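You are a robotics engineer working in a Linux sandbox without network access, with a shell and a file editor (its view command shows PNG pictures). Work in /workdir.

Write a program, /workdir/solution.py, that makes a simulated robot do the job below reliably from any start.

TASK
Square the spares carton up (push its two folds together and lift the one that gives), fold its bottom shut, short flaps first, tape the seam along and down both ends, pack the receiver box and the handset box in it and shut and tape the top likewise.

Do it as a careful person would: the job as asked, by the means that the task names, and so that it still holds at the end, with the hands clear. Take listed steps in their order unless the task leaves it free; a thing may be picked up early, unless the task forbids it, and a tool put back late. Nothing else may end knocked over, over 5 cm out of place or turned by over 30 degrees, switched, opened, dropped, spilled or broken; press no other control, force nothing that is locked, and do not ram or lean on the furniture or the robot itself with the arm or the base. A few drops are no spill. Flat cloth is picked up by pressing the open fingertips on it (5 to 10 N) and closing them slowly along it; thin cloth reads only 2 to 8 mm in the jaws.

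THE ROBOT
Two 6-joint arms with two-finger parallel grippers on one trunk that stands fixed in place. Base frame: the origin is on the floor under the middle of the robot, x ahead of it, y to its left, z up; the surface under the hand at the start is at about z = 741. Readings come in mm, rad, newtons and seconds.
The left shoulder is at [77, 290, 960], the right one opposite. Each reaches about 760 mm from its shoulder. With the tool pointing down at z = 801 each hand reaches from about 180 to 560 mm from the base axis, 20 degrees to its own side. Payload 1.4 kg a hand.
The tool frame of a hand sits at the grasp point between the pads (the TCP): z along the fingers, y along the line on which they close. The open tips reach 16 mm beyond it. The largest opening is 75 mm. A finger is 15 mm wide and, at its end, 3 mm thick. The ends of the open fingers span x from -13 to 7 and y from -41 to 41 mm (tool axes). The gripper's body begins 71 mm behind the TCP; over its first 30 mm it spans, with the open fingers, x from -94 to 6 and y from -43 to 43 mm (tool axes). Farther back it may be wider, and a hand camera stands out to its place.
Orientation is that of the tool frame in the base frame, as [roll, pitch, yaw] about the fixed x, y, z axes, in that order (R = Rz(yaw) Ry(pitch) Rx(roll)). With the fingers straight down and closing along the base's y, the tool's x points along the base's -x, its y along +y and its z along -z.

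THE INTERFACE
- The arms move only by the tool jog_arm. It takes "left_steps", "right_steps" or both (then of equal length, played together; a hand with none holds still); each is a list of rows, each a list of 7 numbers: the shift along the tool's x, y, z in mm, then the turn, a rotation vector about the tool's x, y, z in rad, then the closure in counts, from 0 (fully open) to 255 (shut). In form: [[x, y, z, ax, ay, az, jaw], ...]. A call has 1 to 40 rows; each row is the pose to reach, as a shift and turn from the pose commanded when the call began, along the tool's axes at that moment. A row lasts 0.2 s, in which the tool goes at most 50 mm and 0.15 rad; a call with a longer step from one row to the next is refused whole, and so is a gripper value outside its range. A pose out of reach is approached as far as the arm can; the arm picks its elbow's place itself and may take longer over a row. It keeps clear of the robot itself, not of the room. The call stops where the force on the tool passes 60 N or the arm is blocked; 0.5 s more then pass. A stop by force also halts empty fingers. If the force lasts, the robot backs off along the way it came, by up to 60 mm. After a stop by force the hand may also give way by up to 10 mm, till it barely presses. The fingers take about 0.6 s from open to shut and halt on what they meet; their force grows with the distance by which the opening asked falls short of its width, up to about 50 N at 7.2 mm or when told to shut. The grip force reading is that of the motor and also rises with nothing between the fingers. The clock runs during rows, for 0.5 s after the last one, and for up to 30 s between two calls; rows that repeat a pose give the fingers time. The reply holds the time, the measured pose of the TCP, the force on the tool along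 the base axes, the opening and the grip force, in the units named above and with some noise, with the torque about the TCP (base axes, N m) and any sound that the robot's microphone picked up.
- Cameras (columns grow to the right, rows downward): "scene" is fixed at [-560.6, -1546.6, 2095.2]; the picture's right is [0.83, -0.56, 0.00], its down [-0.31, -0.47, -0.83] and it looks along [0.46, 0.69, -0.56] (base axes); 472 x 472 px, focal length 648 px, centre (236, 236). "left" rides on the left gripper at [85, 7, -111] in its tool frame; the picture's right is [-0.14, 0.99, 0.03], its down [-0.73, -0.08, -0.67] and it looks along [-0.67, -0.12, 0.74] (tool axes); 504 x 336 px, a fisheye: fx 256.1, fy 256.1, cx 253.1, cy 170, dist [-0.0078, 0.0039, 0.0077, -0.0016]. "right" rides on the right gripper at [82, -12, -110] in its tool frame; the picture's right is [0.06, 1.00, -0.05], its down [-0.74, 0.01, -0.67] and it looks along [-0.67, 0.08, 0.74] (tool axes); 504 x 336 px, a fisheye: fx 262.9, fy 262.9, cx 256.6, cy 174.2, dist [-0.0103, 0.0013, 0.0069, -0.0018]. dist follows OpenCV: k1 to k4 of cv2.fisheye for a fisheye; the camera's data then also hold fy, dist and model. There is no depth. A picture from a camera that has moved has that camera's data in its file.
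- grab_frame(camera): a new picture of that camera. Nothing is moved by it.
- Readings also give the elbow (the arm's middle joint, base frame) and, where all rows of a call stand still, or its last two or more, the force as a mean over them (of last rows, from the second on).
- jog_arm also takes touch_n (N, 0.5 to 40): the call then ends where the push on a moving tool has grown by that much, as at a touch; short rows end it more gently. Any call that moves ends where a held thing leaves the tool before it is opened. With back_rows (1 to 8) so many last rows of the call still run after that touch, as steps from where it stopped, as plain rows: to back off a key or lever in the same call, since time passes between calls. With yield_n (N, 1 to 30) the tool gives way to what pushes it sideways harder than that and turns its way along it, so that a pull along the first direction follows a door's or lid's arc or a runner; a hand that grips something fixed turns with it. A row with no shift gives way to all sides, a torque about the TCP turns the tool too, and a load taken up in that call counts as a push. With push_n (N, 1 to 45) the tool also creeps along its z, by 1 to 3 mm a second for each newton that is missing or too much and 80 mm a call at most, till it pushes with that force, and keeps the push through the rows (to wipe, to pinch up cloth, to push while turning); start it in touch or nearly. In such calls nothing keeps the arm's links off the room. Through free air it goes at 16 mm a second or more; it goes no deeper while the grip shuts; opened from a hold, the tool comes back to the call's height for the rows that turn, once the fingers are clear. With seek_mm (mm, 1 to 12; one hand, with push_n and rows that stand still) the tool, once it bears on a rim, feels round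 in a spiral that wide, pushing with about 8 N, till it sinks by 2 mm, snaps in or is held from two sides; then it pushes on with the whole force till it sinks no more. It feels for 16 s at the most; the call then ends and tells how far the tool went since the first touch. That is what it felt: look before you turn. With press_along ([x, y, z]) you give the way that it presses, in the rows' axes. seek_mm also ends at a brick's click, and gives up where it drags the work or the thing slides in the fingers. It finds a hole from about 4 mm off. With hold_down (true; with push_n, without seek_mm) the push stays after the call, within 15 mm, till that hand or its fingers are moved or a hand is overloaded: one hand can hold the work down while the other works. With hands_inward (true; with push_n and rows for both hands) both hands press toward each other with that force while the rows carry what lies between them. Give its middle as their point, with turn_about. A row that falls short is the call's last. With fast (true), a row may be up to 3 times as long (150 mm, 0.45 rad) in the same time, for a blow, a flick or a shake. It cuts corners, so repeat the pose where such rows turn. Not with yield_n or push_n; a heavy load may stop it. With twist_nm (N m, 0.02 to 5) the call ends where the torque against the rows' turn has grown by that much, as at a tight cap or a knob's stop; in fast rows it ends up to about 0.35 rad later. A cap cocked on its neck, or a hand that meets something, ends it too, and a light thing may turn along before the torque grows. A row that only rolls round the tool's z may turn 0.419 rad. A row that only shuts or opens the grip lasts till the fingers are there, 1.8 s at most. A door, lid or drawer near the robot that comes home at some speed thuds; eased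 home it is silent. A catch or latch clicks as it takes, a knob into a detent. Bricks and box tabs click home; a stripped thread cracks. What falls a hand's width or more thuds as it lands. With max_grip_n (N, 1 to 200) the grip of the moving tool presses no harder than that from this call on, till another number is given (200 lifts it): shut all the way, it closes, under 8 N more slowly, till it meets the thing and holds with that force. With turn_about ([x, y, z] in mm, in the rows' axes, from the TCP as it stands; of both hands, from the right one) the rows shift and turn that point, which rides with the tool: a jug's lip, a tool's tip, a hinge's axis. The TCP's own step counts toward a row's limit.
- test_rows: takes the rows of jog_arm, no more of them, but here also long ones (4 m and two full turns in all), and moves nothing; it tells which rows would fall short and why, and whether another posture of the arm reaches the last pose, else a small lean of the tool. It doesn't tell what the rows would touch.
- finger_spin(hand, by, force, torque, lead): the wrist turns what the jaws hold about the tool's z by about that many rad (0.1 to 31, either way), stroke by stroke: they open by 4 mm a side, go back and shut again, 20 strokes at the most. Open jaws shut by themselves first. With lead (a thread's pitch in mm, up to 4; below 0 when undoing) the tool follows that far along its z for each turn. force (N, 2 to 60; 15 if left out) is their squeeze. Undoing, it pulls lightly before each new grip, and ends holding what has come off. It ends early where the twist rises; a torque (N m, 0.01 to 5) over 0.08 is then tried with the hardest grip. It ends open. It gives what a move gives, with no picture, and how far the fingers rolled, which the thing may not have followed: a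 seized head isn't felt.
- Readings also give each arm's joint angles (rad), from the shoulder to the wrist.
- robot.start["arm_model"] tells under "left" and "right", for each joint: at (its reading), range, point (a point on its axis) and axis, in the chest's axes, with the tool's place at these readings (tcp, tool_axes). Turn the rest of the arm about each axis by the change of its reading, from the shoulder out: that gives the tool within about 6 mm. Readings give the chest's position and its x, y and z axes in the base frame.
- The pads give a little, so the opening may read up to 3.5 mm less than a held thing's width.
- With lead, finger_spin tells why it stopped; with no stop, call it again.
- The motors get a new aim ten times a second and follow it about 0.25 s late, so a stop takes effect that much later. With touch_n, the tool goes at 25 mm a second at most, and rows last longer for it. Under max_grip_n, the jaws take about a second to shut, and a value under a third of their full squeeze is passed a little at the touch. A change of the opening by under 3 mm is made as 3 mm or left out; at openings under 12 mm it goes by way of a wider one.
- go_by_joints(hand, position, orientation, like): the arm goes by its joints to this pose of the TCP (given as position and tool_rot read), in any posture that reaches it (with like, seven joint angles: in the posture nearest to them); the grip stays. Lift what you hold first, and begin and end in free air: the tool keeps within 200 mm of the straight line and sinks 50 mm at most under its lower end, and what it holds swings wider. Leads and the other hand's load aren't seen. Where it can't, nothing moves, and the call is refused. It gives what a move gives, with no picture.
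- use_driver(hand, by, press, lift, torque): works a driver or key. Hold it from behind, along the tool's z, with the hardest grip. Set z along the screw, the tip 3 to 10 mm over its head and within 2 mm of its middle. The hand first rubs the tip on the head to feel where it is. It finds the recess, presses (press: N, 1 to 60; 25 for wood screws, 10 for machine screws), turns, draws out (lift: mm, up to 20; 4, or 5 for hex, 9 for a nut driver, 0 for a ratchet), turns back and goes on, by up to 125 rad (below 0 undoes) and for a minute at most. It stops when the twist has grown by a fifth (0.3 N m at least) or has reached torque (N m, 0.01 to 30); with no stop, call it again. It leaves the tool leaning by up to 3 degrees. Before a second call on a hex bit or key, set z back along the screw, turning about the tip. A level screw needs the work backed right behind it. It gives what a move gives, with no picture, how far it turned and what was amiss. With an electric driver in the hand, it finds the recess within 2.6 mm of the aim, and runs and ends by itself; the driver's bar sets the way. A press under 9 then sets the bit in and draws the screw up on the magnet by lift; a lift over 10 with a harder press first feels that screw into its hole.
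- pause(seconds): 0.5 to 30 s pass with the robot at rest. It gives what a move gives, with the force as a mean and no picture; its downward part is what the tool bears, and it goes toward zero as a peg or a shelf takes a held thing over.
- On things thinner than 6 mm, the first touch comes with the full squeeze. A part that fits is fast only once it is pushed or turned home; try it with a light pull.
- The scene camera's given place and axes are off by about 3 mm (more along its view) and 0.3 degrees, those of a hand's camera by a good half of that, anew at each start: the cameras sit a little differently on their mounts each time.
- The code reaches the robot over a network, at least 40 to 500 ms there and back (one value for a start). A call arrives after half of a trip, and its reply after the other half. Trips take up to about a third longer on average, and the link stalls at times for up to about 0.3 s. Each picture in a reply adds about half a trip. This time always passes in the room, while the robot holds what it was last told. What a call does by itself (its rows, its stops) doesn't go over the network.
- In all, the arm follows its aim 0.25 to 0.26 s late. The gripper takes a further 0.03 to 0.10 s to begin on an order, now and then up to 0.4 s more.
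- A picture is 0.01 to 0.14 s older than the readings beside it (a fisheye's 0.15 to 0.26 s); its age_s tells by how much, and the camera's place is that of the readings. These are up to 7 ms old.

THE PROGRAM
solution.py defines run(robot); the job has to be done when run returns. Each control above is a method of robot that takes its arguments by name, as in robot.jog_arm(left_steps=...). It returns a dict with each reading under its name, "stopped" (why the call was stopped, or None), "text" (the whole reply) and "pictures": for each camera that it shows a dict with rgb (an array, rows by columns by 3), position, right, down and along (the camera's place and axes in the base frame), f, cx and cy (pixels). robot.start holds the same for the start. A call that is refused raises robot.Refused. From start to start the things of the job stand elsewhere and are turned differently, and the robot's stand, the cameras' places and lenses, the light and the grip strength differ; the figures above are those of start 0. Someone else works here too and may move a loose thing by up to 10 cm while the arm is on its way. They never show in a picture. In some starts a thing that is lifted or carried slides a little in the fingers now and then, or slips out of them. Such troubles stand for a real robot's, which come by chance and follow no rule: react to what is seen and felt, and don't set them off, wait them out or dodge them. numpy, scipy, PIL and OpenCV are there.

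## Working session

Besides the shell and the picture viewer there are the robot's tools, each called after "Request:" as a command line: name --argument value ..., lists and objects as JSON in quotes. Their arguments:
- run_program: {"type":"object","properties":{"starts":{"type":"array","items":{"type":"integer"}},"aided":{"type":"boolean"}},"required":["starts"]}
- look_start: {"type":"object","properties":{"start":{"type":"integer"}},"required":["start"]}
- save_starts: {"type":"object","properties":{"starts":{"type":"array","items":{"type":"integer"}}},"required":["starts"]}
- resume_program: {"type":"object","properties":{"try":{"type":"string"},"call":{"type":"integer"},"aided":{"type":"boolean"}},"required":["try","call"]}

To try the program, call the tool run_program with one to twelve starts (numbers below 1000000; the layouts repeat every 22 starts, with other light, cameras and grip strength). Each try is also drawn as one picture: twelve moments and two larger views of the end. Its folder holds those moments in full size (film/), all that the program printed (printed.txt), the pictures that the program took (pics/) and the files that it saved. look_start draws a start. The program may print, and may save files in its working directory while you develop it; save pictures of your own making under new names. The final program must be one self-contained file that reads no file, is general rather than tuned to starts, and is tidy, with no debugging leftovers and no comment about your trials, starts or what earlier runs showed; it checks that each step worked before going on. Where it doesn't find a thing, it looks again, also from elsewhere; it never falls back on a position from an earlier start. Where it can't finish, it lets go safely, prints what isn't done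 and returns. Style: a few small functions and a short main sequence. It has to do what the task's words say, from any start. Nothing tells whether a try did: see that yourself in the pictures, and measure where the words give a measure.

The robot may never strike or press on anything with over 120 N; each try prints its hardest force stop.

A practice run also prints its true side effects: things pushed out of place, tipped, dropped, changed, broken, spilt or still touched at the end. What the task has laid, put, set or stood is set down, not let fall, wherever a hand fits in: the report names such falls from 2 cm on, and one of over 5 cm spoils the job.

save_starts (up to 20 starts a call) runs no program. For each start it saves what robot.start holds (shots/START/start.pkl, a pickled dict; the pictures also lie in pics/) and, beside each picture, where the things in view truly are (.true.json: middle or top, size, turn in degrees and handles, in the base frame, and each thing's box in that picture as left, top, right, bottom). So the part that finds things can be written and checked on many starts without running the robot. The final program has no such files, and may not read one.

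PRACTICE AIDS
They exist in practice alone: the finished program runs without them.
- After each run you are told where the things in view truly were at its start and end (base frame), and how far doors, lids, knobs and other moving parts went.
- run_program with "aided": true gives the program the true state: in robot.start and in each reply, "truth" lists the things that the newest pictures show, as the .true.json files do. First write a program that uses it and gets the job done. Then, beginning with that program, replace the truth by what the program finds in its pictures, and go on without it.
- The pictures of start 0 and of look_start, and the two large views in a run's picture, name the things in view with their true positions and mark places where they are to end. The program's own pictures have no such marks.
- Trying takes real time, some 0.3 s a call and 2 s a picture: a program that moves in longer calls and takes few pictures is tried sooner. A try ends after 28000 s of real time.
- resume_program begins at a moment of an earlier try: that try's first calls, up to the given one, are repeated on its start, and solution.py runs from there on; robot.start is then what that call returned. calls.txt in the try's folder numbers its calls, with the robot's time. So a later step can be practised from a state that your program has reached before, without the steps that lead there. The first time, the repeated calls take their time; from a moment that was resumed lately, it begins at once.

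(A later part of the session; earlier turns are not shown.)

```bash
cd /workdir/dev && cat see.py find.py
```

```text
class View:
    """A picture of a hand's camera, and where it was taken from."""

    def __init__(self, hand):
        picture = hand.rig.robot.grab_frame(camera=hand.side)["pictures"][hand.side]
        p, R = hand.reading()
        self.side, self.joints, self.rgb = hand.side, hand.joints_now() - hand.zero, picture["rgb"]
        self.place = R.T @ (picture["position"] - p)
        self.axes = R.T @ np.c_[picture["right"], picture["down"], picture["along"]]
        self.focal, self.centre = np.array([picture["f"], picture["fy"]]), np.array([picture["cx"], picture["cy"]]) - 0.5
        self.lens = np.r_[picture["dist"][::-1], 1]
        self.correct(hand)

    def correct(self, hand):
        p, R = forward(hand.shoulder, self.joints + hand.zero)
        self.p, self.R = p + R @ (self.place + hand.mount[:3]), R @ spin(np.radians(hand.mount[3:])) @ self.axes

    def pixels(self, points):
        d = (points - self.p) @ self.R
        across = np.linalg.norm(d[..., :2], axis=-1, keepdims=True) + 1e-9
        angle = np.arctan2(across, d[..., 2:])
        return self.centre + self.focal * d[..., :2] / across * angle * np.polyval(self.lens, np.minimum(angle, 1.4) ** 2)

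    def rays(self, pixels):
        """Directions of these pixels in the camera's axes."""
        d = (pixels - self.centre) / self.focal
        angle = radius = np.linalg.norm(d, axis=-1, keepdims=True) + 1e-9
        for _ in range(4):
            angle = radius / np.polyval(self.lens, angle ** 2)
        return np.concatenate([d / radius * np.sin(angle), np.cos(angle)], -1)

    def sample(self, image, points):
        """The values of an image of this view at a grid of points; 0 outside of it."""
        return cv2.remap(image.astype(np.float32), self.pixels(points).astype(np.float32), None, cv2.INTER_LINEAR)

    def on_fingers(self, pixels):
        """Which of these pixels show the camera's own shut hand."""
        rays = self.rays(pixels) @ self.axes.T
        _, y, z = np.moveaxis(self.place + rays * (15 - self.place[0]) / np.minimum(rays[..., :1], -1e-3), -1, 0)
        return (z < 10) & (abs(y) < np.where(z < -58, 54, 10 - 0.35 * z))


def refine(misfit, start, spread, scales):
    """Robust least squares: small values, of about `spread`, that make the misfits small on ever finer scales."""
    x, firmness = np.array(start, float), np.asarray(spread, float) ** -2
    for scale in scales:
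        r = misfit(x)
        J = np.transpose([(misfit(x + 1e-3 * e) - r) / 1e-3 for e in np.eye(len(x))])
        w = (scale + r * r / scale) ** -2
        x = x - np.linalg.solve(J.T * w @ J + np.diag(firmness), J.T @ (w * r) + firmness * x)
    return x


def features(view):
    grey = cv2.createCLAHE(2, (4, 4)).apply(cv2.cvtColor(view.rgb, cv2.COLOR_RGB2GRAY))
    points, looks = cv2.SIFT_create(1500, contrastThreshold=0.02).detectAndCompute(grey, None)
    if not points:
        return np.zeros((0, 3)), np.zeros((0, 128))
    pixels = np.array([point.pt for point in points]) - 0.25
    free = ~view.on_fingers(pixels)
    return view.rays(pixels)[free], np.sqrt(looks / looks.sum(1, keepdims=True))[free]


def shared_features(views):
    """All features (view number and ray), and the pairs of them that look alike."""
    rays, looks = zip(*map(features, views))
    first, pairs = np.cumsum([0, *map(len, rays)]), []
    for i, j in itertools.combinations(range(len(views)), 2):
        if min(len(rays[i]), len(rays[j])) > 2:
            unlike = 1 - looks[i] @ looks[j].T
            best, two = unlike.argmin(1), np.partition(unlike, 1, axis=1)
            clear = (two[:, 0] < 0.64 * two[:, 1]) & (unlike.argmin(0)[best] == np.arange(len(best)))
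            pairs.append([first[i] + np.flatnonzero(clear), first[j] + best[clear]])
    return np.repeat(np.arange(len(views)), np.diff(first)), np.vstack(rays), np.hstack(pairs)


def crossings(starts, rays, spot):
    """For each ray, the point where all rays to its spot meet best."""
    across = np.eye(3) - rays[:, :, None] * rays[:, None]
    A, b = np.zeros((spot.max() + 1, 3, 3)) + 1e-9 * np.eye(3), np.zeros((spot.max() + 1, 3, 1))
    np.add.at(A, spot, across)
    np.add.at(b, spot, across @ starts[..., None])
    return np.linalg.solve(A, b)[spot, :, 0]


def calibrate(rig, views):
    """Find the joints' zeros and the seats of shoulders and cameras with which the rays to shared spots meet."""
    seen_in, rays, pairs = shared_features(views)
    focal, spread = views[0].focal[0], np.repeat([3, 3, 2, 0.2, 3, 3, 2, 0.2, 3, 0.3], 3)[:-1]

    def cameras(x, which, shift=0):
        for hand, (zero, mount) in zip(rig.hands, x[:24].reshape(2, 2, 6)):
            hand.zero, hand.mount = zero, mount
            hand.shoulder = SHOULDER[hand.side][0] + hand.sign * x[24:27] + shift, turn([*x[27:], 0], hand.sign)
        for view in views:
            view.correct(getattr(rig, view.side))
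        return np.array([view.p for view in views])[seen_in[which]], np.array([view.R for view in views])[seen_in[which]]

    def pair_misfit(x):
        (p, q), R = cameras(x, pairs)
        a, b = np.einsum("knab,knb->kna", R, rays[pairs])
        a_side, b_side = np.cross(q - p, a), np.cross(q - p, b)
        return focal * (a_side * b).sum(1) / np.sqrt((a_side ** 2 + b_side ** 2).sum(1))

    def spot_misfit(x):
        p, R = cameras(x, used)
        to_spot = unit(crossings(p, np.einsum("nab,nb->na", R, rays[used]), spot[used]) - p)
        return focal * (np.einsum("nab,na->nb", R, to_spot) - rays[used]).ravel()

    x = refine(pair_misfit, 0 * spread, np.r_[spread[:24], spread[24:] / 100], np.repeat([20, 8, 3, 1.5], 3))
    pairs = pairs[:, abs(pair_misfit(x)) < 1.5]
    spot = connected_components(coo_matrix((pairs[0] >= 0, tuple(pairs)), (len(rays),) * 2), directed=False)[1]
    used = np.bincount(spot)[spot] > 2
    check(used.sum() > 200, "the hands' pictures do not agree")
    x = refine(spot_misfit, x, spread / 3, [3, 2, 1, 1, 0.5, 0.5, 0.5])
    cameras(x, used)
    # A shift of both arms alike does not show in the pictures: choose it so that readings hold near the work.
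    work = [(hand, np.array([430, 100 * hand.sign, 780])) for hand in rig.hands]
    cameras(x, used, np.mean([p - forward(hand.shoulder, hand.true_joints(p, pointing(0)))[0] for hand, p in work], 0))


SURVEY = [(15, 0, 10, 75, 0, 0), (-15, 30, -50, 75, -35, 10), (-5, 30, -30, 75, -60, -75), (-40, -35, 25, 45, 10, -50),
          (-50, -15, 25, 75, 50, 35), (-50, -30, 15, 75, 30, 100), (-25, 15, -40, 75, -10, 100),
          (-20, 40, -50, 75, 15, 60), (40, -35, 15, 45, -40, 100), (35, -30, 60, 0, -70, 75), (35, 15, 55, -60, -45, 80),
          (-5, 22, 45, -57, -70, -90), (35, -15, 40, 65, -65, 5), (50, 0, 10, 75, 0, 0), (20, 15, -10, 75, 0, 0),
          (-25, 15, -10, 75, 0, 0)]


def posture(hand, joints):
    """The aim that these joint angles give the left hand, or its mirror image for the right."""
    return Aim(*forward(hand.shoulder, np.multiply(joints, [hand.sign, 1, 1, 1, hand.sign, hand.sign])), 0)


def look(rig, postures):
    """The pictures that the empty hands take in these postures."""
    hands, views = [hand for hand in rig.hands if not hand.weight], []
    for joints in postures:
        rig.swing({hand: posture(hand, joints) for hand in hands}, rest=2)
        views += [View(hand) for hand in hands]
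    return views


def survey(rig):
    """Look at the bench from many sides with both hands, and calibrate the arms by these pictures."""
    for hand in rig.hands:
        hand.anchor()
    views = look(rig, SURVEY)
    calibrate(rig, views)
    for hand in rig.hands:
        hand.aim = hand.now()
    return views


CELL = 5
BENCH = np.dstack(np.meshgrid(np.arange(150.0, 900, CELL), np.arange(-950.0, 700, CELL), [0.0], indexing="ij"))


def tints(view):
    """How red, how blue and how bright each pixel is, on a log scale."""
    red, green, blue = np.log(cv2.GaussianBlur(view.rgb.astype(np.float32), (0, 0), 0.7) + 4).transpose(2, 0, 1)
    return np.dstack([red - green, blue - green, np.maximum(green, np.maximum(red, blue))])


def mosaic(views, image, points):
    """For each of a grid of points, the median of what the views' images show there."""
    shown = []
    for view in views:
        free = ~view.on_fingers(np.dstack(np.indices(view.rgb.shape[:2])[::-1]))
        hidden = (view.sample(free, points) < 0.99) | (unit(points - view.p)[..., 2] > -0.4)
        values = np.atleast_3d(view.sample(image(view), points))
        shown.append(np.ma.array(values, mask=np.broadcast_to(hidden[..., None], values.shape)))
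    return np.ma.median(np.ma.stack(shown), axis=0).filled(np.nan).squeeze()


class Colours:
    """Tells things by their tint against the table's. Each test gives an image from -1 (no) to 1 (yes)."""

    def __init__(self, views, height):
        self.table, self.warmth = {}, {}
        for side in ("left", "right"):
            cells = mosaic([view for view in views if view.side == side], tints, BENCH + height * Z)
            cells = cells[(abs(BENCH[..., 0] - 500) < 140) & (abs(BENCH[..., 1] + 150) < 480) & np.isfinite(cells[..., 0])]
            warmth = cells[:, 0] - cells[:, 1]
            low = np.percentile(warmth, 30)
            self.table[side] = np.median(cells[warmth < low + 0.15], 0)
            self.warmth[side] = np.median(warmth[warmth > low + 0.3]) - self.table[side] @ [1, -1, 0]

    def of(self, view):
        """Red and blue against the table's, warmth against the card's, and whether it is not the dark robot."""
        red, blue, bright = (tints(view) - self.table[view.side]).transpose(2, 0, 1)
        warm = (red - blue) / self.warmth[view.side]
        return red, blue, warm, (bright > -0.6) | (red < 0.05) | (warm > 0.7) | (warm < -0.4)

    def card(self, view):
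        _, _, warm, lit = self.of(view)
        return lit * np.clip(4 * (warm - 0.5), -1, 1)

    def blue(self, view):
        red, blue, _, lit = self.of(view)
        return lit * np.clip(8 * np.minimum(blue - 0.2, blue - red - 0.08), -1, 1)

    def box(self, view):
        red, blue, warm, lit = self.of(view)
        return lit * np.clip(np.minimum(20 * (np.maximum(red, blue) - 0.1), 4 * (0.6 - warm)), -1, 1)

    def bare(self, view):
        red, blue, _, lit = self.of(view)
        return lit * np.clip(20 * (0.12 - np.maximum(abs(red), abs(blue))), -1, 1)


def block(xs, ys, zs):
    return np.array(list(itertools.product(xs, ys, zs)), float)


def disc(x, y, radius, zs):
    return np.array([[x, y, z] + radius * heading(a) for a in range(0, 360, 20) for z in zs])


def placed(solids, x, y, z, yaw):
    return [solid @ turn(Z, -yaw) + [x, y, z] for solid in solids]


def fit(views, colour, shape, guess, spread):
    """The values, within `spread` of `guess`, for which the convex solids of `shape` best cover this colour.

    Also gives how clearly (up to 1) the colour ends at their outline.
    """
    middle, half = np.vstack(shape(*guess)).mean(0), 320
    views = [view for view in views if (abs(view.pixels(middle) - view.centre) < 1.2 * view.centre).all()] or views
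    views = sorted(views, key=lambda view: np.linalg.norm(middle - view.p))[:10]
    grid = np.dstack([*np.indices((2 * half, 2 * half))[::-1] - half, np.full((2 * half, 2 * half), half)])
    axes = [tool_axes(middle - view.p, view.R[:, 1]) for view in views]
    images = [view.sample(colour(view), view.p + grid @ R.T) for view, R in zip(views, axes)]

    def covers(x):
        solids = shape(*x)
        for view, R, image in zip(views, axes, images):
            ahead = [(solid - view.p) @ R for solid in solids]
            corners = [np.int32(16 * half * (1 + d[:, :2] / np.maximum(d[:, 2:], 20))) for d in ahead]
            left, top, wide, high = np.array(cv2.boundingRect(np.vstack(corners))) // 16
            left, top = np.clip([left - 7, top - 7], 0, 2 * half - 1)
            part = image[top:top + high + 16, left:left + wide + 16]
            mask = np.zeros(part.shape, np.uint8)
            for points in corners:
                cv2.fillConvexPoly(mask, cv2.convexHull(points - np.int32([16 * left, 16 * top])), 1, shift=4)
            yield part, mask

    best = differential_evolution(lambda x: -sum((part * mask).sum() for part, mask in covers(x)),
                                  np.c_[np.subtract(guess, spread), np.add(guess, spread)], x0=guess,
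                                  popsize=10, maxiter=80, tol=0, atol=2, polish=False, seed=0).x
    votes = []
    for part, mask in covers(best):
        depth = cv2.distanceTransform(mask, cv2.DIST_L2, 3) - cv2.distanceTransform(1 - mask, cv2.DIST_L2, 3)
        votes += list((part * np.sign(depth))[abs(abs(depth) - 4.5) < 2])
    return best, np.sum(votes) / (np.abs(votes).sum() + 200)


def footprint(solids, yaw, margin=0):
    """The cells round their origin that lie within this margin of the solids."""
    beside = np.ones((121, 121), np.uint8)
    for solid in placed(solids, 0, 0, 0, yaw):
        cv2.fillConvexPoly(beside, cv2.convexHull(np.int32(solid[:, 1::-1] / CELL + 60.5)), 0)
    return np.float32(cv2.distanceTransform(beside, cv2.DIST_L2, 3) <= margin / CELL)


def cuboid(length, width, height):
    return [block((-length / 2, length / 2), (-width / 2, width / 2), (0, height))]


class Thing:
    """Something on the table: convex solids of a named colour, the rest of it, and their origin and heading.

    What can be carried has a point to grip it by, the force (N) for that grip and a weight (N).
    """

    def __init__(self, rig, name, colour, solids, rest=(), grip=(0, 0, 30), force=12, weight=2.5):
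        self.rig, self.name, self.colour, self.solids, self.rest = rig, name, colour, solids, list(rest)
        self.p, self.yaw, self.grip, self.force, self.weight = 0 * Z, 0, grip, force, weight

    @property
    def spot(self):
        return np.array([*self.p[:2], self.yaw])

    def is_at(self, spot, mm=30, deg=10):
        return np.linalg.norm(self.p[:2] - spot[:2]) < mm and abs(wrap(self.yaw - spot[2])) < deg

    def at(self, x=0, y=0, z=0):
        return self.p + turn(Z, self.yaw) @ [x, y, z]

    def put_at(self, spot):
        self.p, self.yaw = np.array([*spot[:2], self.rig.table]), spot[2]

    def covers(self, margin):
        """The cells of the bench within this margin of the thing."""
        origin = np.float32(abs(BENCH - self.p + 1e-6)[..., :2].max(-1) < CELL / 2)
        return cv2.filter2D(origin, -1, footprint(self.solids + self.rest, self.yaw + 180, margin), borderType=0) > 0.5

    def shows(self, view):
        """The test of its colour, undecided where the other things are."""
        image = np.float32(getattr(self.rig.colours, self.colour)(view))
        for other in set(self.rig.things) - {self}:
            for solid in placed(other.solids + other.rest, *other.p, other.yaw) * (other is not self.rig.carton):
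                if (unit(solid - view.p) @ view.R[:, 2] > 0.2).all():
                    cv2.fillConvexPoly(image, cv2.convexHull(np.int32(view.pixels(solid))), 0)
        return image

    def search(self, views):
        """Put it roughly where its colour has its outline and the rest of it is brown, away from the other things."""
        points = BENCH + (self.rig.table + 0.7 * np.vstack(self.solids)[:, 2].max()) * Z
        own, brown = cells = np.nan_to_num([mosaic(views, getattr(self.rig.colours, colour), points)
                                            for colour in (self.colour, "card")]).clip(0)
        for other in set(self.rig.things) - {self}:
            cells[:, other.covers(15)] = 0

        def score(yaw):
            inner, near, far = (footprint(self.solids, yaw, margin) for margin in (0, 25, 45))
            return cv2.filter2D(own, -1, inner + near - far) + cv2.filter2D(brown, -1, footprint(self.rest, yaw) / 3)

        scores = np.array([score(yaw) for yaw in range(0, 360, 5)])
        step, row, column = np.unravel_index(scores.argmax(), scores.shape)
        self.p, self.yaw = BENCH[row, column] + self.rig.table * Z, wrap(5 * step)

    def locate(self, views, within=(30, 30, 15), shape=None, sizes=(), spread=()):
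        """Fit its place and heading, and the sizes of `shape`, to the views. Gives the sizes, or None if unclear."""
        shape = shape or (lambda: self.solids)
        (x, y, yaw, *sizes), self.clarity = fit(
            views, self.shows, lambda x, y, yaw, *sizes: placed(shape(*sizes), x, y, self.rig.table, yaw),
            [*self.p[:2], self.yaw, *sizes], [*within, *spread])
        if self.clarity < 0.5 or (abs(self.p[:2] - [x, y]) > 0.93 * within[0]).any():
            return None
        self.p, self.yaw, self.solids = np.array([x, y, self.rig.table]), yaw, shape(*sizes)
        return sizes


BOX = 126, 52, 34
HANDLE_AND_HUB = [block((-154, -26), (-28, -6), (12, 46)), disc(36, 8.5, 35.5, (52, 55))]
ROLL_AND_NOSE = [disc(36, 8.5, 54, (0, 58)), block((20, 153), (-62, -20), (0, 58))]
ROLLER, GUN_GRIP = np.array([142, -51, 29]), (-50, -17, 26)


def find_things(rig):
    """Find the table, the carton, the tape gun and the boxes."""
    views, rig.table = survey(rig), 741
    rig.colours = Colours(views, rig.table)
    rig.things = carton, rig.gun, *rig.boxes = [
        Thing(rig, "carton", "card", cuboid(340, 241, 9)),
        Thing(rig, "tape gun", "blue", HANDLE_AND_HUB, ROLL_AND_NOSE, GUN_GRIP, 200, 4),
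        Thing(rig, "box", "box", cuboid(*BOX)), Thing(rig, "box", "box", cuboid(*BOX))]
    rig.carton = carton
    carton.search(views)
    rig.table = fit(views, rig.colours.card, lambda *x: placed(carton.solids, *x), [*carton.p, carton.yaw], [20, 20, 20, 8])[0][2]
    rig.top = mosaic(views, rig.colours.bare, BENCH + rig.table * Z) > 0
    for thing in rig.things:
        thing.search(views)
    for thing in rig.things + rig.boxes:
        size = (cuboid, BOX, (28, 12, 9)) if thing in rig.boxes else ()
        check(thing.locate(views, (30, 30, 15), *size) is not None, f"the {thing.name} is not to be seen")
        thing.home = thing.spot
        rig.top |= thing.covers(30)
    # The slits between the upper flaps lie nearer to the fold that stays down.
    across = np.r_[-115:-55:3, 55:115:3]
    points = np.array([[carton.at(along, y, 9) for y in across] for along in np.r_[-40:-20, 20:40]])
    near, far = np.nanmean(mosaic(views, tints, points)[..., 2], axis=1).reshape(2, -1).min(1)
    carton.yaw = wrap(carton.yaw + 180 * (far < near))
    rig.boxes.sort(key=lambda box: np.nanmean(mosaic(views, tints, BENCH[box.covers(0)][None] + box.at(z=30) * Z) @ [0, -2, 1]))
    rig.boxes[0].name, rig.boxes[1].name = "receiver box", "handset box"
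```

```bash
cd /workdir/dev && cat handle.py dev.py m_all.py
```

```text
ASIDE = 15, -10, 5, 75, 0, 0
PARKING, BETWEEN_HANDS = (420, 350), (420, -20)


def grips(hand, thing, spots, most_tilt=20):
    """Aims for one and the same grip on the thing at two spots, with the hand as upright as can be."""
    def at(x, y, yaw, half, lean):
        p = [x, y, hand.rig.table] + turn(Z, yaw) @ thing.grip
        for tilt in sorted(range(-most_tilt, most_tilt + 1, 4), key=abs):
            aim = Aim(p, turn(heading(yaw), tilt) @ pointing(yaw, lean, half), 75, at=0 * Z)
            if hand.room(aim.shifted(15 * Z)) > 5:
                return abs(tilt) + abs(lean) / 4, aim
        return np.inf, None

    ends, leans = ([0], (10, 20, 30, 40)) if thing is hand.rig.gun else ([0, 180], range(-40, 51, 10))
    options = [(*at(*spots[0], half, lean), *at(*(spots[1] + end * Z), half, lean))
               for half in (0, 180) for end in ends for lean in leans]
    return min(options, key=lambda option: sum(option[::2]))[1::2]


def looking_at(grip):
    return grip.shifted(grip.R @ [40, 0, -120] + 25 * Z)


def grasp(rig, hand, force):
    rig.play({hand: [hand.aim.but(width=0)] * 6}, max_grip_n=force)


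def take(rig, hand, thing, grip):
    """Look at the thing from close by, and grasp it by the aim that `grip` then gives."""
    rig.swing({hand: looking_at(grip())}, rest=2)
    check(thing.locate([View(hand)]) is not None, f"the {thing.name} is not where it was")
    aim = grip()
    rig.swing({hand: aim.back(90).shifted(25 * Z)})
    rig.move({hand: [aim.back(45), aim]})
    check(hand.off() < 12, f"the fingers do not get round the {thing.name}")
    grasp(rig, hand, thing.force)
    check(-10 < hand.width() - np.ptp(thing.solids[0][:, 1]) < 22, f"the {thing.name} is not in the fingers")
    hand.weight, hand.weight_at, hand.taken_at = thing.weight, (thing.at(z=25) - aim.p) @ aim.R, aim


def release(rig, hand, aim):
    hand.weight = 0
    rig.move({hand: aim}, rest=3)
    rig.move({hand: [aim.back(45), looking_at(aim)]}, rest=2)


def put(rig, hand, aim):
    """Set what the hand holds down by this aim."""
    rig.swing({hand: aim.shifted(max(70, hand.aim.p[2] - aim.p[2] - 100) * Z, width=0)})
    rig.move({hand: [aim.shifted(30 * Z, width=0), aim.shifted(-2 * Z, width=0)]})
    release(rig, hand, aim)


def carry(rig, hand, thing, spot, drag=False):
    """Carry the thing to the spot, or drag it there with the hand aslant, which reaches farther."""
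    def aims():
        pair = grips(hand, thing, (thing.spot, spot), 68 if drag else 20)
        check(all(pair), f"the {thing.name} is out of reach")
        aslant = max(pair, key=lambda aim: aim.R[2, 2])
        return [aim.shifted(4 * Z, R=aslant.R, width=54) for aim in pair] if drag else pair

    if thing.is_at(spot, 20):
        return
    rig.swing({other: posture(other, ASIDE) for other in rig.hands if other is not hand})
    take(rig, hand, thing, lambda: aims()[0])
    if drag:
        rig.move({hand: aims()[1].but(width=0)}, 60)
        release(rig, hand, aims()[1])
    else:
        rig.move({hand: hand.aim.shifted(70 * Z)})
        put(rig, hand, aims()[1])
    thing.put_at(spot)
    check(thing.locate([View(hand)], (50, 50, 30)) is not None, f"the {thing.name} is not where it was put")


def move_gun(rig, spot):
    right, gun = rig.right, rig.gun

    def near(place):
        """The place, or one so much nearer to the shoulder that the gun can be carried from it."""
        inward = unit((right.shoulder[0] - place) * (X + Y))
        spots = (place + mm * inward for mm in (0, *range(60, 300, 30)))
        return next((spot for spot in spots if all(grips(right, gun, (spot, spot), 12))), place)

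    carry(rig, right, gun, near(gun.spot), drag=True)
    carry(rig, right, gun, near(spot))
    if not gun.is_at(spot, 35, 180):
        carry(rig, right, gun, (*spot[:2], gun.yaw), drag=True)


def free_spot(rig, box, near):
    """The spot nearest to this point where the box lies on the table, clear of the other things."""
    free = cv2.morphologyEx(np.uint8(rig.top), cv2.MORPH_CLOSE, np.ones((5, 5)))
    for other in set(rig.things) - {box}:
        free[other.covers(25)] = 0
    fits = cv2.filter2D(1 - np.float32(free), -1, footprint(box.solids, 0)) < 0.5
    check(fits.any(), "there is no room on the table")
    return min(BENCH[fits], key=lambda p: np.linalg.norm(p[:2] - near) + 10 * max(0, near[1] - 30 - p[1]))


def park(rig, box):
    """Put the box to the left of the work. The right hand passes it on if the left cannot grip it well."""
    between = free_spot(rig, box, BETWEEN_HANDS)
    left_can, right_can = (all(grips(hand, box, (box.spot, between), 8)) for hand in rig.hands)
    if right_can and not left_can:
        carry(rig, rig.right, box, between)
    carry(rig, rig.left, box, free_spot(rig, box, PARKING))


def let_go(rig):
    """Take the hands off the work, and put back what they carry."""
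    for hand in rig.hands:
        hand.weight *= hand.width() > 8
        aim = hand.now().but(push=0 * Z, width=0 if hand.weight else max(hand.width(), 20))
        rig.move({hand: aim}, rest=2)
        aim = aim.back(0 if hand.weight else 30)
        rig.move({hand: [aim, aim.shifted(max(0, rig.table + 270 - aim.tip[2]) * Z)]})
    for hand in rig.hands:
        if hand.weight:
            put(rig, hand, hand.taken_at)


def look_round(rig):
    """Find the tape gun and the boxes anew, wherever they have got to."""
    views = look(rig, SURVEY[::-1])
    for thing in rig.things[1:]:
        if thing.locate(views) is None:
            thing.search(views)
            thing.locate(views)


# ---------------- dev only ----------------
import pickle, base64, builtins, traceback
np.set_printoptions(precision=1, suppress=True, linewidth=250)
_f = open('log.txt', 'w')
def log(*a): _f.write(' '.join(map(str, a)) + '\n'); _f.flush()
def _short(n): return n.replace('spares carton', 'c').replace(' flap', '').replace(' bottom', 'B').replace(' top', 'T').replace(' wall','W').replace('c ','').replace('front','f').replace('back','b').replace('left','l').replace('right','r')
def felt(self):
    joints = self.joints(self.aim)
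    per_newton = np.transpose([give(self.shoulder, joints, self.aim.tip, axis) for axis in (X, Y, Z)])
    return self.aim.push + np.linalg.lstsq(per_newton, joints - self.joints_now(), rcond=None)[0]
Hand.felt = felt
def print(*a): log("PRINT", *a)
class Spy:
    def __init__(s, robot, n=0):
        s.r, s.n, s.start, s.Refused, s.rig = robot, n, robot.start, robot.Refused, None
        s.T = {t['name']: t for t in robot.start.get('truth', [])}; s.states = {}; s.rec = []
    def __getattr__(s, name):
        def call(**kw):
            r = getattr(s.r, name)(**kw); s.n += 1
            s.T.update({t['name']: t for t in r.get('truth', [])})
            s.rec.append((s.n, name, {k: v for k, v in r.items() if k != 'pictures'}, {c: {k: v for k, v in p.items() if k != 'rgb'} for c, p in r.get('pictures', {}).items()}))
            who = [f.name for f in traceback.extract_stack()[:-1] if f.name not in ('play', 'move', 'swing', '__init__', '<listcomp>', 'look', 'grasp', 'stroke')][-1]
            o = [f'#{s.n} {who[:12]}', kw.get('camera', '%.0f' % r.get('time', 0))]
            if s.rig is not None:
                if 'left_position' in r:
                    s.rig.state = r
                    for h in (s.rig.left, s.rig.right):
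                        if h.side + '_steps' in kw:
                            a = h.now(); o += [h.side[0].upper(), h.aim.tip.round(), 'e', (a.tip - h.aim.tip).round().astype(int), 'w%.0f' % h.width()] + (['f', h.felt().round().astype(int)] if abs(h.felt()).max() > 2 else [])
                s.snap()
            ex = ' | '.join(l for l in r['text'].split('\n') if not l.startswith(('time:', 'left_', 'right_', 'chest ', 'right joints allow', 'left joints allow', 'taken')))
            if ex: o += ['TEXT', ex]
            if name != 'grab_frame': log(*o)
            t = sorted(f"{_short(t['name'])}={t['now']:.0f}" for t in r.get('truth', []) if 'now' in t and abs(t['now']) > 2 and not (abs(t['now'] - 90) < 1 and 'top' not in t['name']) and 'back wall' not in t['name'])
            t += [f"{t['name'][:3]}{[int(x) for x in t['centre']]}y{t.get('yaw',0):.0f}t{t.get('tilt','')}" for t in r.get('truth', []) if t['name'] in SHOW]
            if t and t != s.__dict__.get('_t'): log('        ', *t); s._t = t
            return r
        return call
    def snap(s):
        rig = s.rig; robot, state = rig.robot, rig.state
        rig.robot, rig.state = None, {k: v for k, v in state.items() if k not in ('pictures', 'truth', 'text')}
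        s.states[s.n] = _dumps(rig); rig.robot, rig.state = robot, state
SHOW = ['spares carton']
import io
class _P(pickle.Pickler):
    def persistent_id(s, o):
        return o.__name__ if isinstance(o, type) and globals().get(o.__name__) is o and o.__module__ == __name__ else None
class _U(pickle.Unpickler):
    def persistent_load(s, n): return globals()[n]
def _dumps(o):
    b = io.BytesIO(); _P(b).dump(o); return b.getvalue()
def keep(name, o): open(name + '.pk', 'wb').write(_dumps(o))
def run(robot):
    spy = Spy(robot, RESUME_N)
    try:
        if RESUME:
            rig = _U(io.BytesIO(base64.b64decode(RESUME))).load(); rig.robot = spy
        else:
            rig = Rig(spy)
        spy.rig = rig
        main(rig)
    except Exception:
        log(traceback.format_exc())
    if spy.rig is not None: spy.snap()
    pickle.dump(spy.states, open('states.pkl', 'wb')); pickle.dump(spy.rec, open('rec.pkl', 'wb'))
def true_carton(T):
    """centre of the walls' box and yaw from the truth"""
    W = [T.get('spares carton' + n) for n in (' left wall', ' right wall')]
    a, b = (np.array(w['centre']) for w in W); return (a + b) / 2, bearing(b - a)
def report(rig, thing):
    T = rig.robot.T
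    try:
        if thing.name == 'carton': c, yaw = true_carton(T)
        else: t = T[thing.name.replace('tape', 'blue tape')]; c, yaw = t['centre'], t['yaw']
        log('   SEEN', thing.name, thing.p[:2], '%.1f' % thing.yaw, 'err', (thing.p - c)[:2], '%.1f' % wrap(thing.yaw - yaw, 180), 'clarity %.2f' % thing.clarity)
    except (KeyError, TypeError): log('   SEEN', thing.name, thing.p[:2], '%.1f' % thing.yaw, 'clarity %.2f' % thing.clarity)
_locate = Thing.locate
def _loc(self, views, within=(30, 30, 15), shape=None, sizes=(), spread=()):
    if DRY:
        if shape: self.solids = shape(*sizes)
        return list(sizes)
    r = _locate(self, views, within, shape, sizes, spread); report(self.rig, self)
    if r: log('   SIZES', np.array(r))
    if len(views) < 5:
        I = []
        for v in views:
            im = v.rgb.copy()
            for s in placed(self.solids, *self.p, self.yaw):
                P = np.vstack([np.linspace(a, b, 12) for a in s for b in s])
                cv2.polylines(im, [cv2.convexHull(np.int32(v.pixels(P) * 16))], True, (255, 0, 0), 1, cv2.LINE_AA, 4)
            I.append(im)
        cv2.imwrite('fit_%03d.png' % self.rig.robot.n, np.hstack(I)[..., ::-1])
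    return r
Thing.locate = _loc
DRY = False
_check = check
def check(holds, trouble):
    if not DRY: _check(holds, trouble)
def peek(rig, c='scene'): rig.robot.grab_frame(camera=c)
def tr(rig):
    if DRY or not rig.robot.T: return
    t = rig.robot.T['blue tape gun']; c = np.array(t['centre']); h = np.array(t['handles'][0]) - c; a = rig.right.now()
    G = a.R @ HAND_ON_GUN.T; e = np.cross(unit(G @ [-94, -17, 0]), unit(h)); p = c + spin(e) @ G @ [142, -51, 0]
    t = rig.robot.T['spares carton']; C = turn(Z, t['yaw'])
    log('   ROLLER in carton', ((p - t['centre']) @ C - 70 * Y * (1 if t['centre'][2] > 825 else -1))[:2].round(), 'z %.0f' % (p[2] - t['centre'][2] - 53), 'in gun', ((p - a.p) @ G - ROLLER + GUN_GRIP).round())
TROUBLES = [4]
def print(*a):
    log("PRINT", *a)
    log('WHERE', *[f'{f.name}:{f.line[:60]}' for f in traceback.extract_tb(__import__('sys').exc_info()[2]) if f.name not in ("check", "move", "play")][1:])
    TROUBLES[0] -= 1
    if TROUBLES[0] < 0: raise RuntimeError('enough')
_let_go = let_go
def let_go(rig): peek(rig); _let_go(rig)
_rih = roll_in_hand
def roll_in_hand(rig):
    r = _rih(rig); log('   SEAT', r.sum()); return r
def job(rig, first=0):
    for name in list(JOB)[first:]:
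        log('==', name); JOB[name](rig)
    peek(rig); log('DONE')
LAYOUTS = [[463, -87], [530, -70], [493, -110], [496, -247], [360, -103], [544, -252], [492, -257], [390, -77], [463, -204], [450, -85], [491, -192], [513, -141], [524, -95], [424, -281], [425, -78], [449, -185], [378, -114], [468, -112], [400, -87], [430, 17], [493, -108], [469, -154]]
def layout(rig):
    c = [t['centre'][:2] for t in rig.robot.start.get('truth', []) if t['name'] == 'spares carton']
    return np.linalg.norm(np.subtract(LAYOUTS, c), axis=1).argmin() if c else None
def inject(trouble, nth=1):
    """make the nth check with this text fail"""
    global check
    old, seen = check, []
    def check(holds, text):
        if trouble in text: seen.append(1)
        old(holds and not (trouble in text and len(seen) == nth), text)
def main(rig):
    if layout(rig) == 16: inject('tape does not run', 3)
    if layout(rig) == 3: inject('tape does not run', 7)
    job(rig)
SHOW+=['receiver box','handset box','blue tape gun']
```

```bash
cd /workdir/dev && cat job.py
```

```text
WATCH = (10, 10, -35, 75, -55, -95), (25, 0, -30, 75, -65, -80)
FLAT_SPOT, WORK_SPOT, FOLDING_SPOT, TAPING_SPOT = (445, -50, -90), (460, -10, -90), (510, -150, -45), (465, -85, -36)
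GUN_SPOT, HAND_ON_GUN = (475, -540, 48), pointing(180, -12)
BOTTOM_UP, UPRIGHT = 173, 104
TRIES = 5


def in_turn(steps):
    """The hands' paths through these steps, each of which gives an aim for each hand."""
    steps = list(steps)
    return {hand: [step[hand] for step in steps] for hand in steps[0]}


def tube(angle):
    """The carton lying on a long wall, with its end walls raised to this angle."""
    lean = 140 * np.array([np.cos(np.radians(angle)), 0, np.sin(np.radians(angle))])
    return [np.vstack([cuboid(206, 241, 6)[0] + share * lean - lean * X / 2 for share in (0, 1)])]


def on_flap(hinge, inward, angle, radius, gap):
    """A point over the outer face of a flap that is folded in by `angle`, and that face's normal."""
    M = turn(np.cross(Z, inward), angle)
    return hinge + M @ (radius * Z - (4 + gap) * inward), -M @ inward


def standing(top, short, near, far):
    """The carton on end, with walls up to `top` and the short and the two long flaps folded in by these angles."""
    plates = cuboid(200, 140, 6) if top == UPRIGHT else []
    for inward, angle in ((X, short), (-X, short), (Y, near), (-Y, far)):
        hinge, across = (top - 5) * Z - inward * [99, 70, 0], np.cross(Z, inward) * [102, 71, 0]
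        wall = [hinge - 4 * inward, hinge * (X + Y) - 4 * inward]
        for ends in (wall, [on_flap(hinge, inward, angle, radius, 0)[0] for radius in (0, 70)]):
            plates.append(np.vstack([ends + across, ends - across]))
    return plates


def see_carton(rig, *shape):
    """Locate the carton from above. Gives the sizes of `shape`."""
    for joints in WATCH:
        sizes = rig.carton.locate(look(rig, [joints]), (130, 130, 50), *shape)
        if sizes is not None:
            return sizes
    raise Trouble("the carton does not look as it should")


def see_flaps(rig, top, near=0, far=0, spread=10):
    return see_carton(rig, lambda *angles: standing(top, *angles), (25, near, far), (65, spread, spread))


def against(hand, place, poses):
    """Aims that keep the open fingers at this corner or side of the carton through these poses, if within reach."""
    size = np.vstack([solid for solid in hand.rig.carton.solids if solid[:, 2].min() < 1]).max(0)
    corner = place[:2].all()
    pitches = (35, 20, 10) if size[2] > 60 else (0, 10, -10, 20, -20, 30, -30) if corner else (20, 10, 0)
    for pitch, roll in itertools.product(pitches, (0, 180)):
        way = []
        for x, y, yaw in poses:
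            inward = heading(yaw + bearing(-place))
            point = [x, y, hand.rig.table + max(2, size[2] - 45)] + turn(Z, yaw) @ (size * place)
            way.append(tip_at(point + (28 if corner else -7) * inward, pointing(bearing(inward), pitch, roll), 75, 2 * inward))
        if all(hand.room(aim) > 6 and hand.sign * unit(aim.push)[1] < -0.45 for aim in way):
            before, after = (aim.shifted(-22 * unit(aim.push), push=0 * Z) for aim in (way[0], way[-1]))
            return [before.shifted(80 * Z), before, *way, after, after.shifted(80 * Z)]


def shove(rig, spot):
    """Slide the carton toward the spot between both hands, or else ahead of the one that reaches it."""
    carton = rig.carton
    start = carton.spot
    by = np.r_[spot[:2] - start[:2], wrap(spot[2] - start[2])]
    plans = [(rig.hands, [*by[:2], np.clip(by[2], -most, most)]) for most in (120, 80, 45, 30, 15)]
    plans.append(([rig.right if by[1] > 0 else rig.left], by * (X + Y) / 2))
    for (hands, step), place, end in itertools.product(plans, (X + Y, X - Y, Y, X), (1, -1)):
        ways = {hand: against(hand, end * hand.sign * place, np.linspace(start, start + step, 6)) for hand in hands}
        if all(ways.values()):
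            rig.swing({hand: ways[hand][0] for hand in hands})
            rig.move(ways, 70)
            return carton.put_at(start + step)
    raise Trouble("the carton is out of reach")


def slide(rig, spot):
    for _ in range(8):
        see_carton(rig)
        if rig.carton.is_at(spot):
            return
        shove(rig, spot)
    raise Trouble("the carton does not slide")


def push_folds(rig, start):
    """Push the folds together, lift the one that gives, and work the creases past square so that they stay."""
    left, right, carton = rig.left, rig.right, rig.carton
    u, origin = heading(carton.yaw), carton.at(-70 * heading(start)[0])

    def stop(along, push=0 * Z, up=0):
        return tip_at(origin + (along - 15) * u + up * Z, pointing(carton.yaw, 50, -90), 0, push)

    def fold(angle, out, up, push=0 * Z, finger=1):
        """The right hand astride the second fold: one finger behind it, the other (-1) over the top."""
        corner = origin + 87 * u + turn(np.cross(u, Z), angle) @ (140 * u)
        return tip_at(corner + out * u + up * Z, pointing(carton.yaw + 180, 22, 90), 70, push, (0, -35 * finger, 16))

    def squeeze(angle, up, force):
        return {left: stop(-102, 0.9 * force * u - (2 + 0.7 * force) * Z), right: fold(angle, -3, up, -force * u)}

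    def gives(height):
        up = height
        for out in (30, 15, -8):
            rig.move({right: fold(start, out, up)}, 40)
            up += 0.7 * (fold(start, out, height).tip - right.now().tip)[2]
        way = [squeeze(*step) for step in ((start, up, 0), (start, up, 7), (8, 4, 18), (16, 0, 18), (30, -6, 12),
                                           (50, -10, 7)) if step[0] >= start]
        for done, step in enumerate(way):
            rig.move(step, 40)
            if right.off() > 25:
                rig.move({right: [step[right].but(push=0 * Z) for step in way[done::-1]]}, 60)
                rig.move({**way[0], right: fold(start, 40, up + 6)})
                return False
        return True

    rig.swing({left: stop(-102, up=60), right: fold(start, 50, 60)})
    rig.move({left: stop(-102, -2 * Z), right: fold(start, 50, -2, -2 * Z)})
    if not start:
        origin[2] = right.now().tip[2]
    check(start > 50 or any(map(gives, [-4] if start else [7, 5, 9])), "the fold does not give")
    rig.move(in_turn(squeeze(max(angle, start), -10, 3.5) for angle in (70, 90, 108)), 40)
    rig.move({right: fold(108, -65, 4, -2 * u - 10 * Z, -1)}, 40)
    rig.move({left: stop(-210, up=15), right: fold(125, -65, 4, -8 * Z, -1)}, 60)
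    rig.move({right: fold(136, -65, 4, -8 * Z, -1)}, 40, rest=10)
    rig.move({right: [fold(angle, -65, 4, finger=-1) for angle in (120, 105, 90)]}, 50)
    rig.move({left: stop(-220, up=150), right: right.aim.shifted(40 * u + 60 * Z)})


def square_up(rig):
    def angle():
        seen, = see_carton(rig, tube, [55], [53])
        return seen * (seen > 5)

    if angle() < 25:
        slide(rig, FLAT_SPOT)
    push_folds(rig, angle())
    check(abs(angle() - 90) < 12, "the carton is not square")


def roll_over(rig, depth, height, pivot):
    """Pinch the end walls at `pivot` (ahead of the middle, above the table) and roll the carton over its far edge."""
    carton = rig.carton
    start, yaw = carton.at(0, depth / 2), carton.yaw
    carton.put_at(WORK_SPOT)
    end = carton.at(0, -height / 2)

    def tips(share, force=0, gap=0, up=0):
        slid = min(1, share / 0.8)
        way = yaw + slid * wrap(carton.yaw - yaw)
        middle = start + slid * (end - start) + up * Z
        middle += turn(Z, way) @ turn(X, -90 * share) @ [0, pivot[0] - depth / 2, pivot[1]]
        return {hand: tip_at(middle - (104 + gap) * hand.sign * heading(way),
                             pointing(way + 90 - 80 * hand.sign, 78, -hand.sign * (55 + 90 * share)),
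                             0, force * hand.sign * heading(way)) for hand in rig.hands}

    rig.swing(tips(0, gap=80, up=130))
    rig.move(tips(0, gap=30))
    rig.move(tips(0), 50)
    rig.move(in_turn(tips(share, 6, up=3 * (0 < share < 1)) for share in np.linspace(0, 1, 10)), 60)
    rig.move(in_turn([tips(1), tips(1, gap=30)]), 50)
    rig.move(tips(1, gap=80, up=80))


def tumble(rig, depth, height, pivot):
    """Give the carton, which is so deep and so high, a quarter turn away from the robot."""
    def turned():
        return see_carton(rig, lambda share: cuboid(206, depth + share * (height - depth),
                                                    height + share * (depth - height)), [0.5], [0.5])[0] > 0.5

    if not turned():
        roll_over(rig, depth, height, pivot)
        check(turned(), "the carton has not rolled over")


def fold_short_flaps(rig, top):
    """Fold both short flaps in, then work each one well past level, so that it stays down."""
    carton = rig.carton

    def press(hand, angle, pitch, force=0, radius=50, gap=0):
        inward = hand.sign * heading(carton.yaw)
        point, normal = on_flap(carton.at(z=top - 6) - 100 * inward, inward, angle, radius, gap)
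        return tip_at(point, pointing(bearing(inward) + 2, pitch), 56, -force * normal)

    def both(*args, **kwargs):
        return {hand: press(hand, *args, **kwargs) for hand in rig.hands}

    def overfold(hand, other):
        rig.move({other: press(other, 100, 60, 5, 38)}, 60)
        rig.move({hand: [press(hand, 90, 10, 4), press(hand, 115, 0, 4), press(hand, 140, 0, 4)]}, 60)
        gave = hand.off() < 28
        rig.move({hand: hand.aim}, rest=48 * gave)
        rig.move({hand: [press(hand, 115, 0), press(hand, 95, 10), press(hand, 90, 38)]}, 60)
        rig.move({other: press(other, 90, 60, 0, 38)}, 60)
        return gave

    rig.swing(both(0, 74, radius=130, gap=65))
    rig.move(both(0, 74, radius=44, gap=55))
    rig.move(in_turn(both(angle, pitch, force, 54) for angle, pitch, force in (
        (-25, 74, 0), (0, 74, 0), (8, 74, 3), (15, 74, 5), (30, 63, 7), (65, 38, 6), (90, 38, 5))), 50)
    to_do = list(itertools.permutations(rig.hands))
    for _ in range(3):
        to_do = [hands for hands in to_do if not overfold(*hands)]
    rig.move({hand: hand.aim.shifted(40 * Z) for hand in rig.hands})
    rig.move(both(0, 60, radius=130, gap=20))
    check(not to_do, "the short flaps stick")


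def fold_long_flap(rig, top, side):
    """Pinch the near (0) or far (1) flap at its left end and roll it in. Leaves the carton at the taping spot."""
    left, carton = rig.left, rig.carton

    def pinch(angle, width=0, back=0, force=0):
        inward = heading(carton.yaw + 90 - 180 * side)
        M = turn(np.cross(Z, inward), angle)
        return Aim(carton.at(-91 - back, z=top - 4) - 72 * inward + M @ (54 * Z), M @ pointing(carton.yaw, 70),
                   width, -force * Z, 0 * Z)

    def gives(angle):
        rig.move({left: pinch(angle, force=10)}, 80)
        return left.off() < 15

    rig.swing({left: pinch(0, 36, 70).shifted(60 * Z)})
    rig.move({left: [pinch(0, 36, 55), pinch(0, 36)]})
    grasp(rig, left, 200)
    check(1.5 < left.width() < 7, "the long flap is not in the fingers")
    carton.put_at(FOLDING_SPOT)
    rig.move({left: pinch(0)})
    folded = all(map(gives, (0, 26, 52, 78)))
    rig.move({left: left.aim}, rest=39 * folded)
    angle = 45 * folded
    rig.move({left: pinch(angle)})
    carton.put_at(TAPING_SPOT if folded else WORK_SPOT)
    rig.move({left: [pinch(angle), pinch(angle, 24)]}, rest=2)
    rig.move({left: [pinch(angle, 24, 55), pinch(angle, 24, 55).shifted(90 * Z)]})
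    check(folded, "the long flap sticks")


def fold_three_flaps(rig, top):
    see_flaps(rig, top)
    fold_short_flaps(rig, top)
    check(see_flaps(rig, top)[0] > 20, "the short flaps do not stay down")
    fold_long_flap(rig, top, 0)


def fold_last_flap(rig, top):
    see_flaps(rig, top, 45)
    fold_long_flap(rig, top, 1)


def lay_tape(rig, top, roller_in_hand, seat):
    """Hold the long flaps down and roll one strip up the right end, along the seam and down the left end."""
    left, right, carton = rig.left, rig.right, rig.carton
    u = heading(carton.yaw)

    def roller(along, up, lean, push=0 * Z):
        """The gun with its roller here and its nose down, leaning back by `lean` against the way it goes."""
        R = turn(Z, carton.yaw) @ turn(Y, 90 + lean) @ turn(X, 90) @ HAND_ON_GUN
        return tip_at(carton.at(along, z=top + up), R, 0, push, roller_in_hand)

    def astride(up, width, push=0 * Z):
        return tip_at(carton.at(-60, z=top + up), pointing(carton.yaw, 30), width, push)

    def beside(up, push=0 * Z):
        return tip_at(carton.at(-8, 52, top + up), turn(u, -38) @ pointing(carton.yaw, 28), 0, push)

    def stroke(sound, *aims):
        rig.move({right: aims}, 45); tr(rig)
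        check(sound in rig.heard and right.off() < 22, "the tape does not run as it should")
        rig.heard = ""

    rig.heard = ""
    rig.swing({left: astride(85, 72), right: roller(150, 40, 8)})
    rig.move({left: [astride(36, 66), astride(20, 44, -10 * Z), astride(0, 36, -18 * Z)]}, 40)
    check(left.now().tip[2] < left.aim.tip[2] + 10, "the long flaps do not shut")
    check((roll_in_hand(rig) != seat).sum() < 90, "the tape gun has slipped in the fingers")
    rig.move({right: [roller(135, -38, 8), roller(115, -38, 8)]}, 60)
    rig.move({left: astride(0, 36, 4 * u - 18 * Z), right: roller(115, -38, 8, -5 * u)}, 40)
    stroke("rip", roller(115, -6, 8, -5 * u))
    rig.move({left: astride(0, 36, -18 * Z), right: roller(120, -6, 8)}, 40)
    rig.move({right: [roller(120, 28, 8), roller(88, 28, 8), roller(88, 12, 8), roller(88, 12, 8, -6 * Z)]}, 40); tr(rig)
    stroke("rip", roller(20, 12, 8, -6 * Z))
    rig.move({left: [astride(0, 36), astride(20, 36), beside(20), beside(0), beside(0, -20 * Z)]}, 60)
    stroke("rip", roller(-40, 12, -25, -6 * Z), roller(-92, 12, -55, -5 * Z))
    rig.move({right: [roller(-92, 18, -55), roller(-130, 18, -55), roller(-130, -10, -55), roller(-115, -10, -55)]}, 40)
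    rig.move({left: beside(0, -4 * u - 20 * Z), right: roller(-115, -10, -55, 5 * u)}, 40)
    stroke("rip", roller(-115, -42, -55, 5 * u))
    stroke("snap", roller(-115, -42, -35, 5 * u))
    rig.move({left: beside(0, -20 * Z), right: roller(-120, -42, -35)}, 40)
    rig.move({left: [beside(0), beside(80)], right: [roller(-145, -42, -35)] * 2}, 60)
    rig.swing({left: posture(left, WATCH[0])})
    rig.move({right: [roller(-145, 60, -35), roller(150, 60, 8)]})


def roll_in_hand(rig):
    """Where the edge of the held gun's roll shows, on a grid of millimetres that rides with the hand."""
    view, aim = View(rig.right), rig.right.now()
    grid = (block(range(-10, 15), range(-15, 32), [55]) - GUN_GRIP) @ HAND_ON_GUN
    return view.sample(rig.colours.card(view), aim.p + grid[None] @ aim.R.T) > 0


def is_taped(rig, top):
    """Whether the seam looks warmer than the card beside it, all along."""
    grid = np.array([[rig.carton.at(along, aside, top) for along in range(-84, 85, 12)] for aside in (0, -50, 50)])
    seam, near, far = mosaic(list(map(View, rig.hands)), lambda view: rig.colours.of(view)[2], grid)
    return (seam - (near + far) / 2).min() > 0.12


def tape(rig, top):
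    gun, right = rig.gun, rig.right
    move_gun(rig, GUN_SPOT)
    see_flaps(rig, top, 62, 62, 28)
    slide(rig, TAPING_SPOT)
    take(rig, right, gun, lambda: Aim(gun.at(*GUN_GRIP), turn(Z, gun.yaw) @ HAND_ON_GUN, 75, at=0 * Z))
    too_high = (right.now().but(at=(ROLLER - GUN_GRIP) @ HAND_ON_GUN).tip - gun.at(*ROLLER)) * Z
    seat = roll_in_hand(rig)
    rig.move({right: [right.aim.shifted(70 * Z), right.aim.shifted([-60, 60, 190])]})
    see_carton(rig)
    check(rig.carton.is_at(TAPING_SPOT, 40, 12), "the carton has moved")
    lay_tape(rig, top, (ROLLER - GUN_GRIP - too_high) @ HAND_ON_GUN, seat)
    put(rig, right, right.taken_at)
    check(see_flaps(rig, top, 62, 62, 28)[2] > 70 and is_taped(rig, top), "the tape does not hold")


def spread_short_flaps(rig):
    """Bend the short flaps outward, so that a hand fits into the carton."""
    carton = rig.carton

    def tips(along, up, force=0):
        return {hand: tip_at(carton.at(-along * hand.sign, 0, UPRIGHT + up), pointing(carton.yaw + 90 - 90 * hand.sign, 40),
                             50, -force * (Z + hand.sign * heading(carton.yaw))) for hand in rig.hands}

    see_flaps(rig, UPRIGHT)
    rig.swing(tips(70, 110))
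    rig.move(in_turn([tips(70, 45), tips(110, 38, 2), tips(140, 15, 3)]), 60, rest=5)
    rig.move(in_turn([tips(110, 50), tips(110, 110)]))
    check(see_flaps(rig, UPRIGHT)[0] < -15, "the short flaps do not stay spread")


def pack(rig, box, side):
    """Lay the box along the near (-1) or the far (1) wall, with the hand leaning away from that wall."""
    left, carton = rig.left, rig.carton

    def grip():
        return Aim(box.at(*box.grip), pointing(wrap(box.yaw, 180), 10), 75, at=0 * Z)

    def inside(up, aside, width=0):
        R = turn(heading(carton.yaw), 15 * side * aside) @ pointing(carton.yaw, 10)
        return Aim(carton.at(10, 33 * side * aside, up), R, width, at=0 * Z)

    if left.room(grip()) < 8:
        park(rig, box)
    take(rig, left, box, grip)
    rig.move({left: left.aim.shifted(210 * Z)})
    see_carton(rig)
    way = (240, 0), (100, 0), (88, 1), (39, 1)
    rig.swing({left: inside(*way[0])})
    for done, step in enumerate(way[1:]):
        rig.move({left: inside(*step)}, 60)
        if left.off() > 19:
            rig.move({left: [inside(*step) for step in way[done::-1]]}, 60)
            raise Trouble(f"the {box.name} does not go in")
    left.weight, width = 0, left.width() + 8
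    rig.things.remove(box)
    rig.move({left: inside(39, 1, width)}, rest=3)
    rig.move({left: [inside(*step, width) for step in way[-2::-1]]}, 60)


def attempt(rig, step, *details):
    """Do a step. After trouble, let go, look round and try it again."""
    for tried in range(TRIES):
        try:
            if tried:
                let_go(rig)
                look_round(rig)
            return step(rig, *details)
        except Trouble as trouble:
            print(f"Trouble: {trouble}.")
    raise Trouble("a step keeps failing")


def make_room(rig):
    attempt(rig, find_things)
    for box in sorted(rig.boxes, key=lambda box: -box.p[1]):
        attempt(rig, park, box)
    attempt(rig, slide, FLAT_SPOT)
    attempt(rig, move_gun, GUN_SPOT)


def erect(rig):
    attempt(rig, square_up)
    attempt(rig, tumble, 241, 146, (-44, 80))


def seal(rig, top):
    for step in (fold_three_flaps, fold_last_flap, tape):
        attempt(rig, step, top)


def fill(rig):
    attempt(rig, slide, WORK_SPOT - 25 * X)
    attempt(rig, tumble, 146, 174, (-52, 140))
    attempt(rig, tumble, 174, 146, (-8, 88))
    attempt(rig, spread_short_flaps)
    for box, side in zip(rig.boxes, (-1, 1)):
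        attempt(rig, pack, box, side)


def tidy_up(rig):
    attempt(rig, move_gun, rig.gun.home)


JOB = {"making room": make_room,
       "squaring the carton up": erect,
       "shutting and taping the bottom": lambda rig: seal(rig, BOTTOM_UP),
       "packing the boxes": fill,
       "shutting and taping the top": lambda rig: seal(rig, UPRIGHT),
       "putting the tape gun back": tidy_up}


def run(robot):
    rig, to_do = Rig(robot), list(JOB)
    try:
        while to_do:
            JOB[to_do[0]](rig)
            to_do.pop(0)
        print("The carton is packed and taped.")
    except (Trouble, robot.Refused) as trouble:
        print(f"Giving up: {trouble}. Not done: {', '.join(to_do)}.")
        with contextlib.suppress(Trouble, robot.Refused):
            let_go(rig)
```

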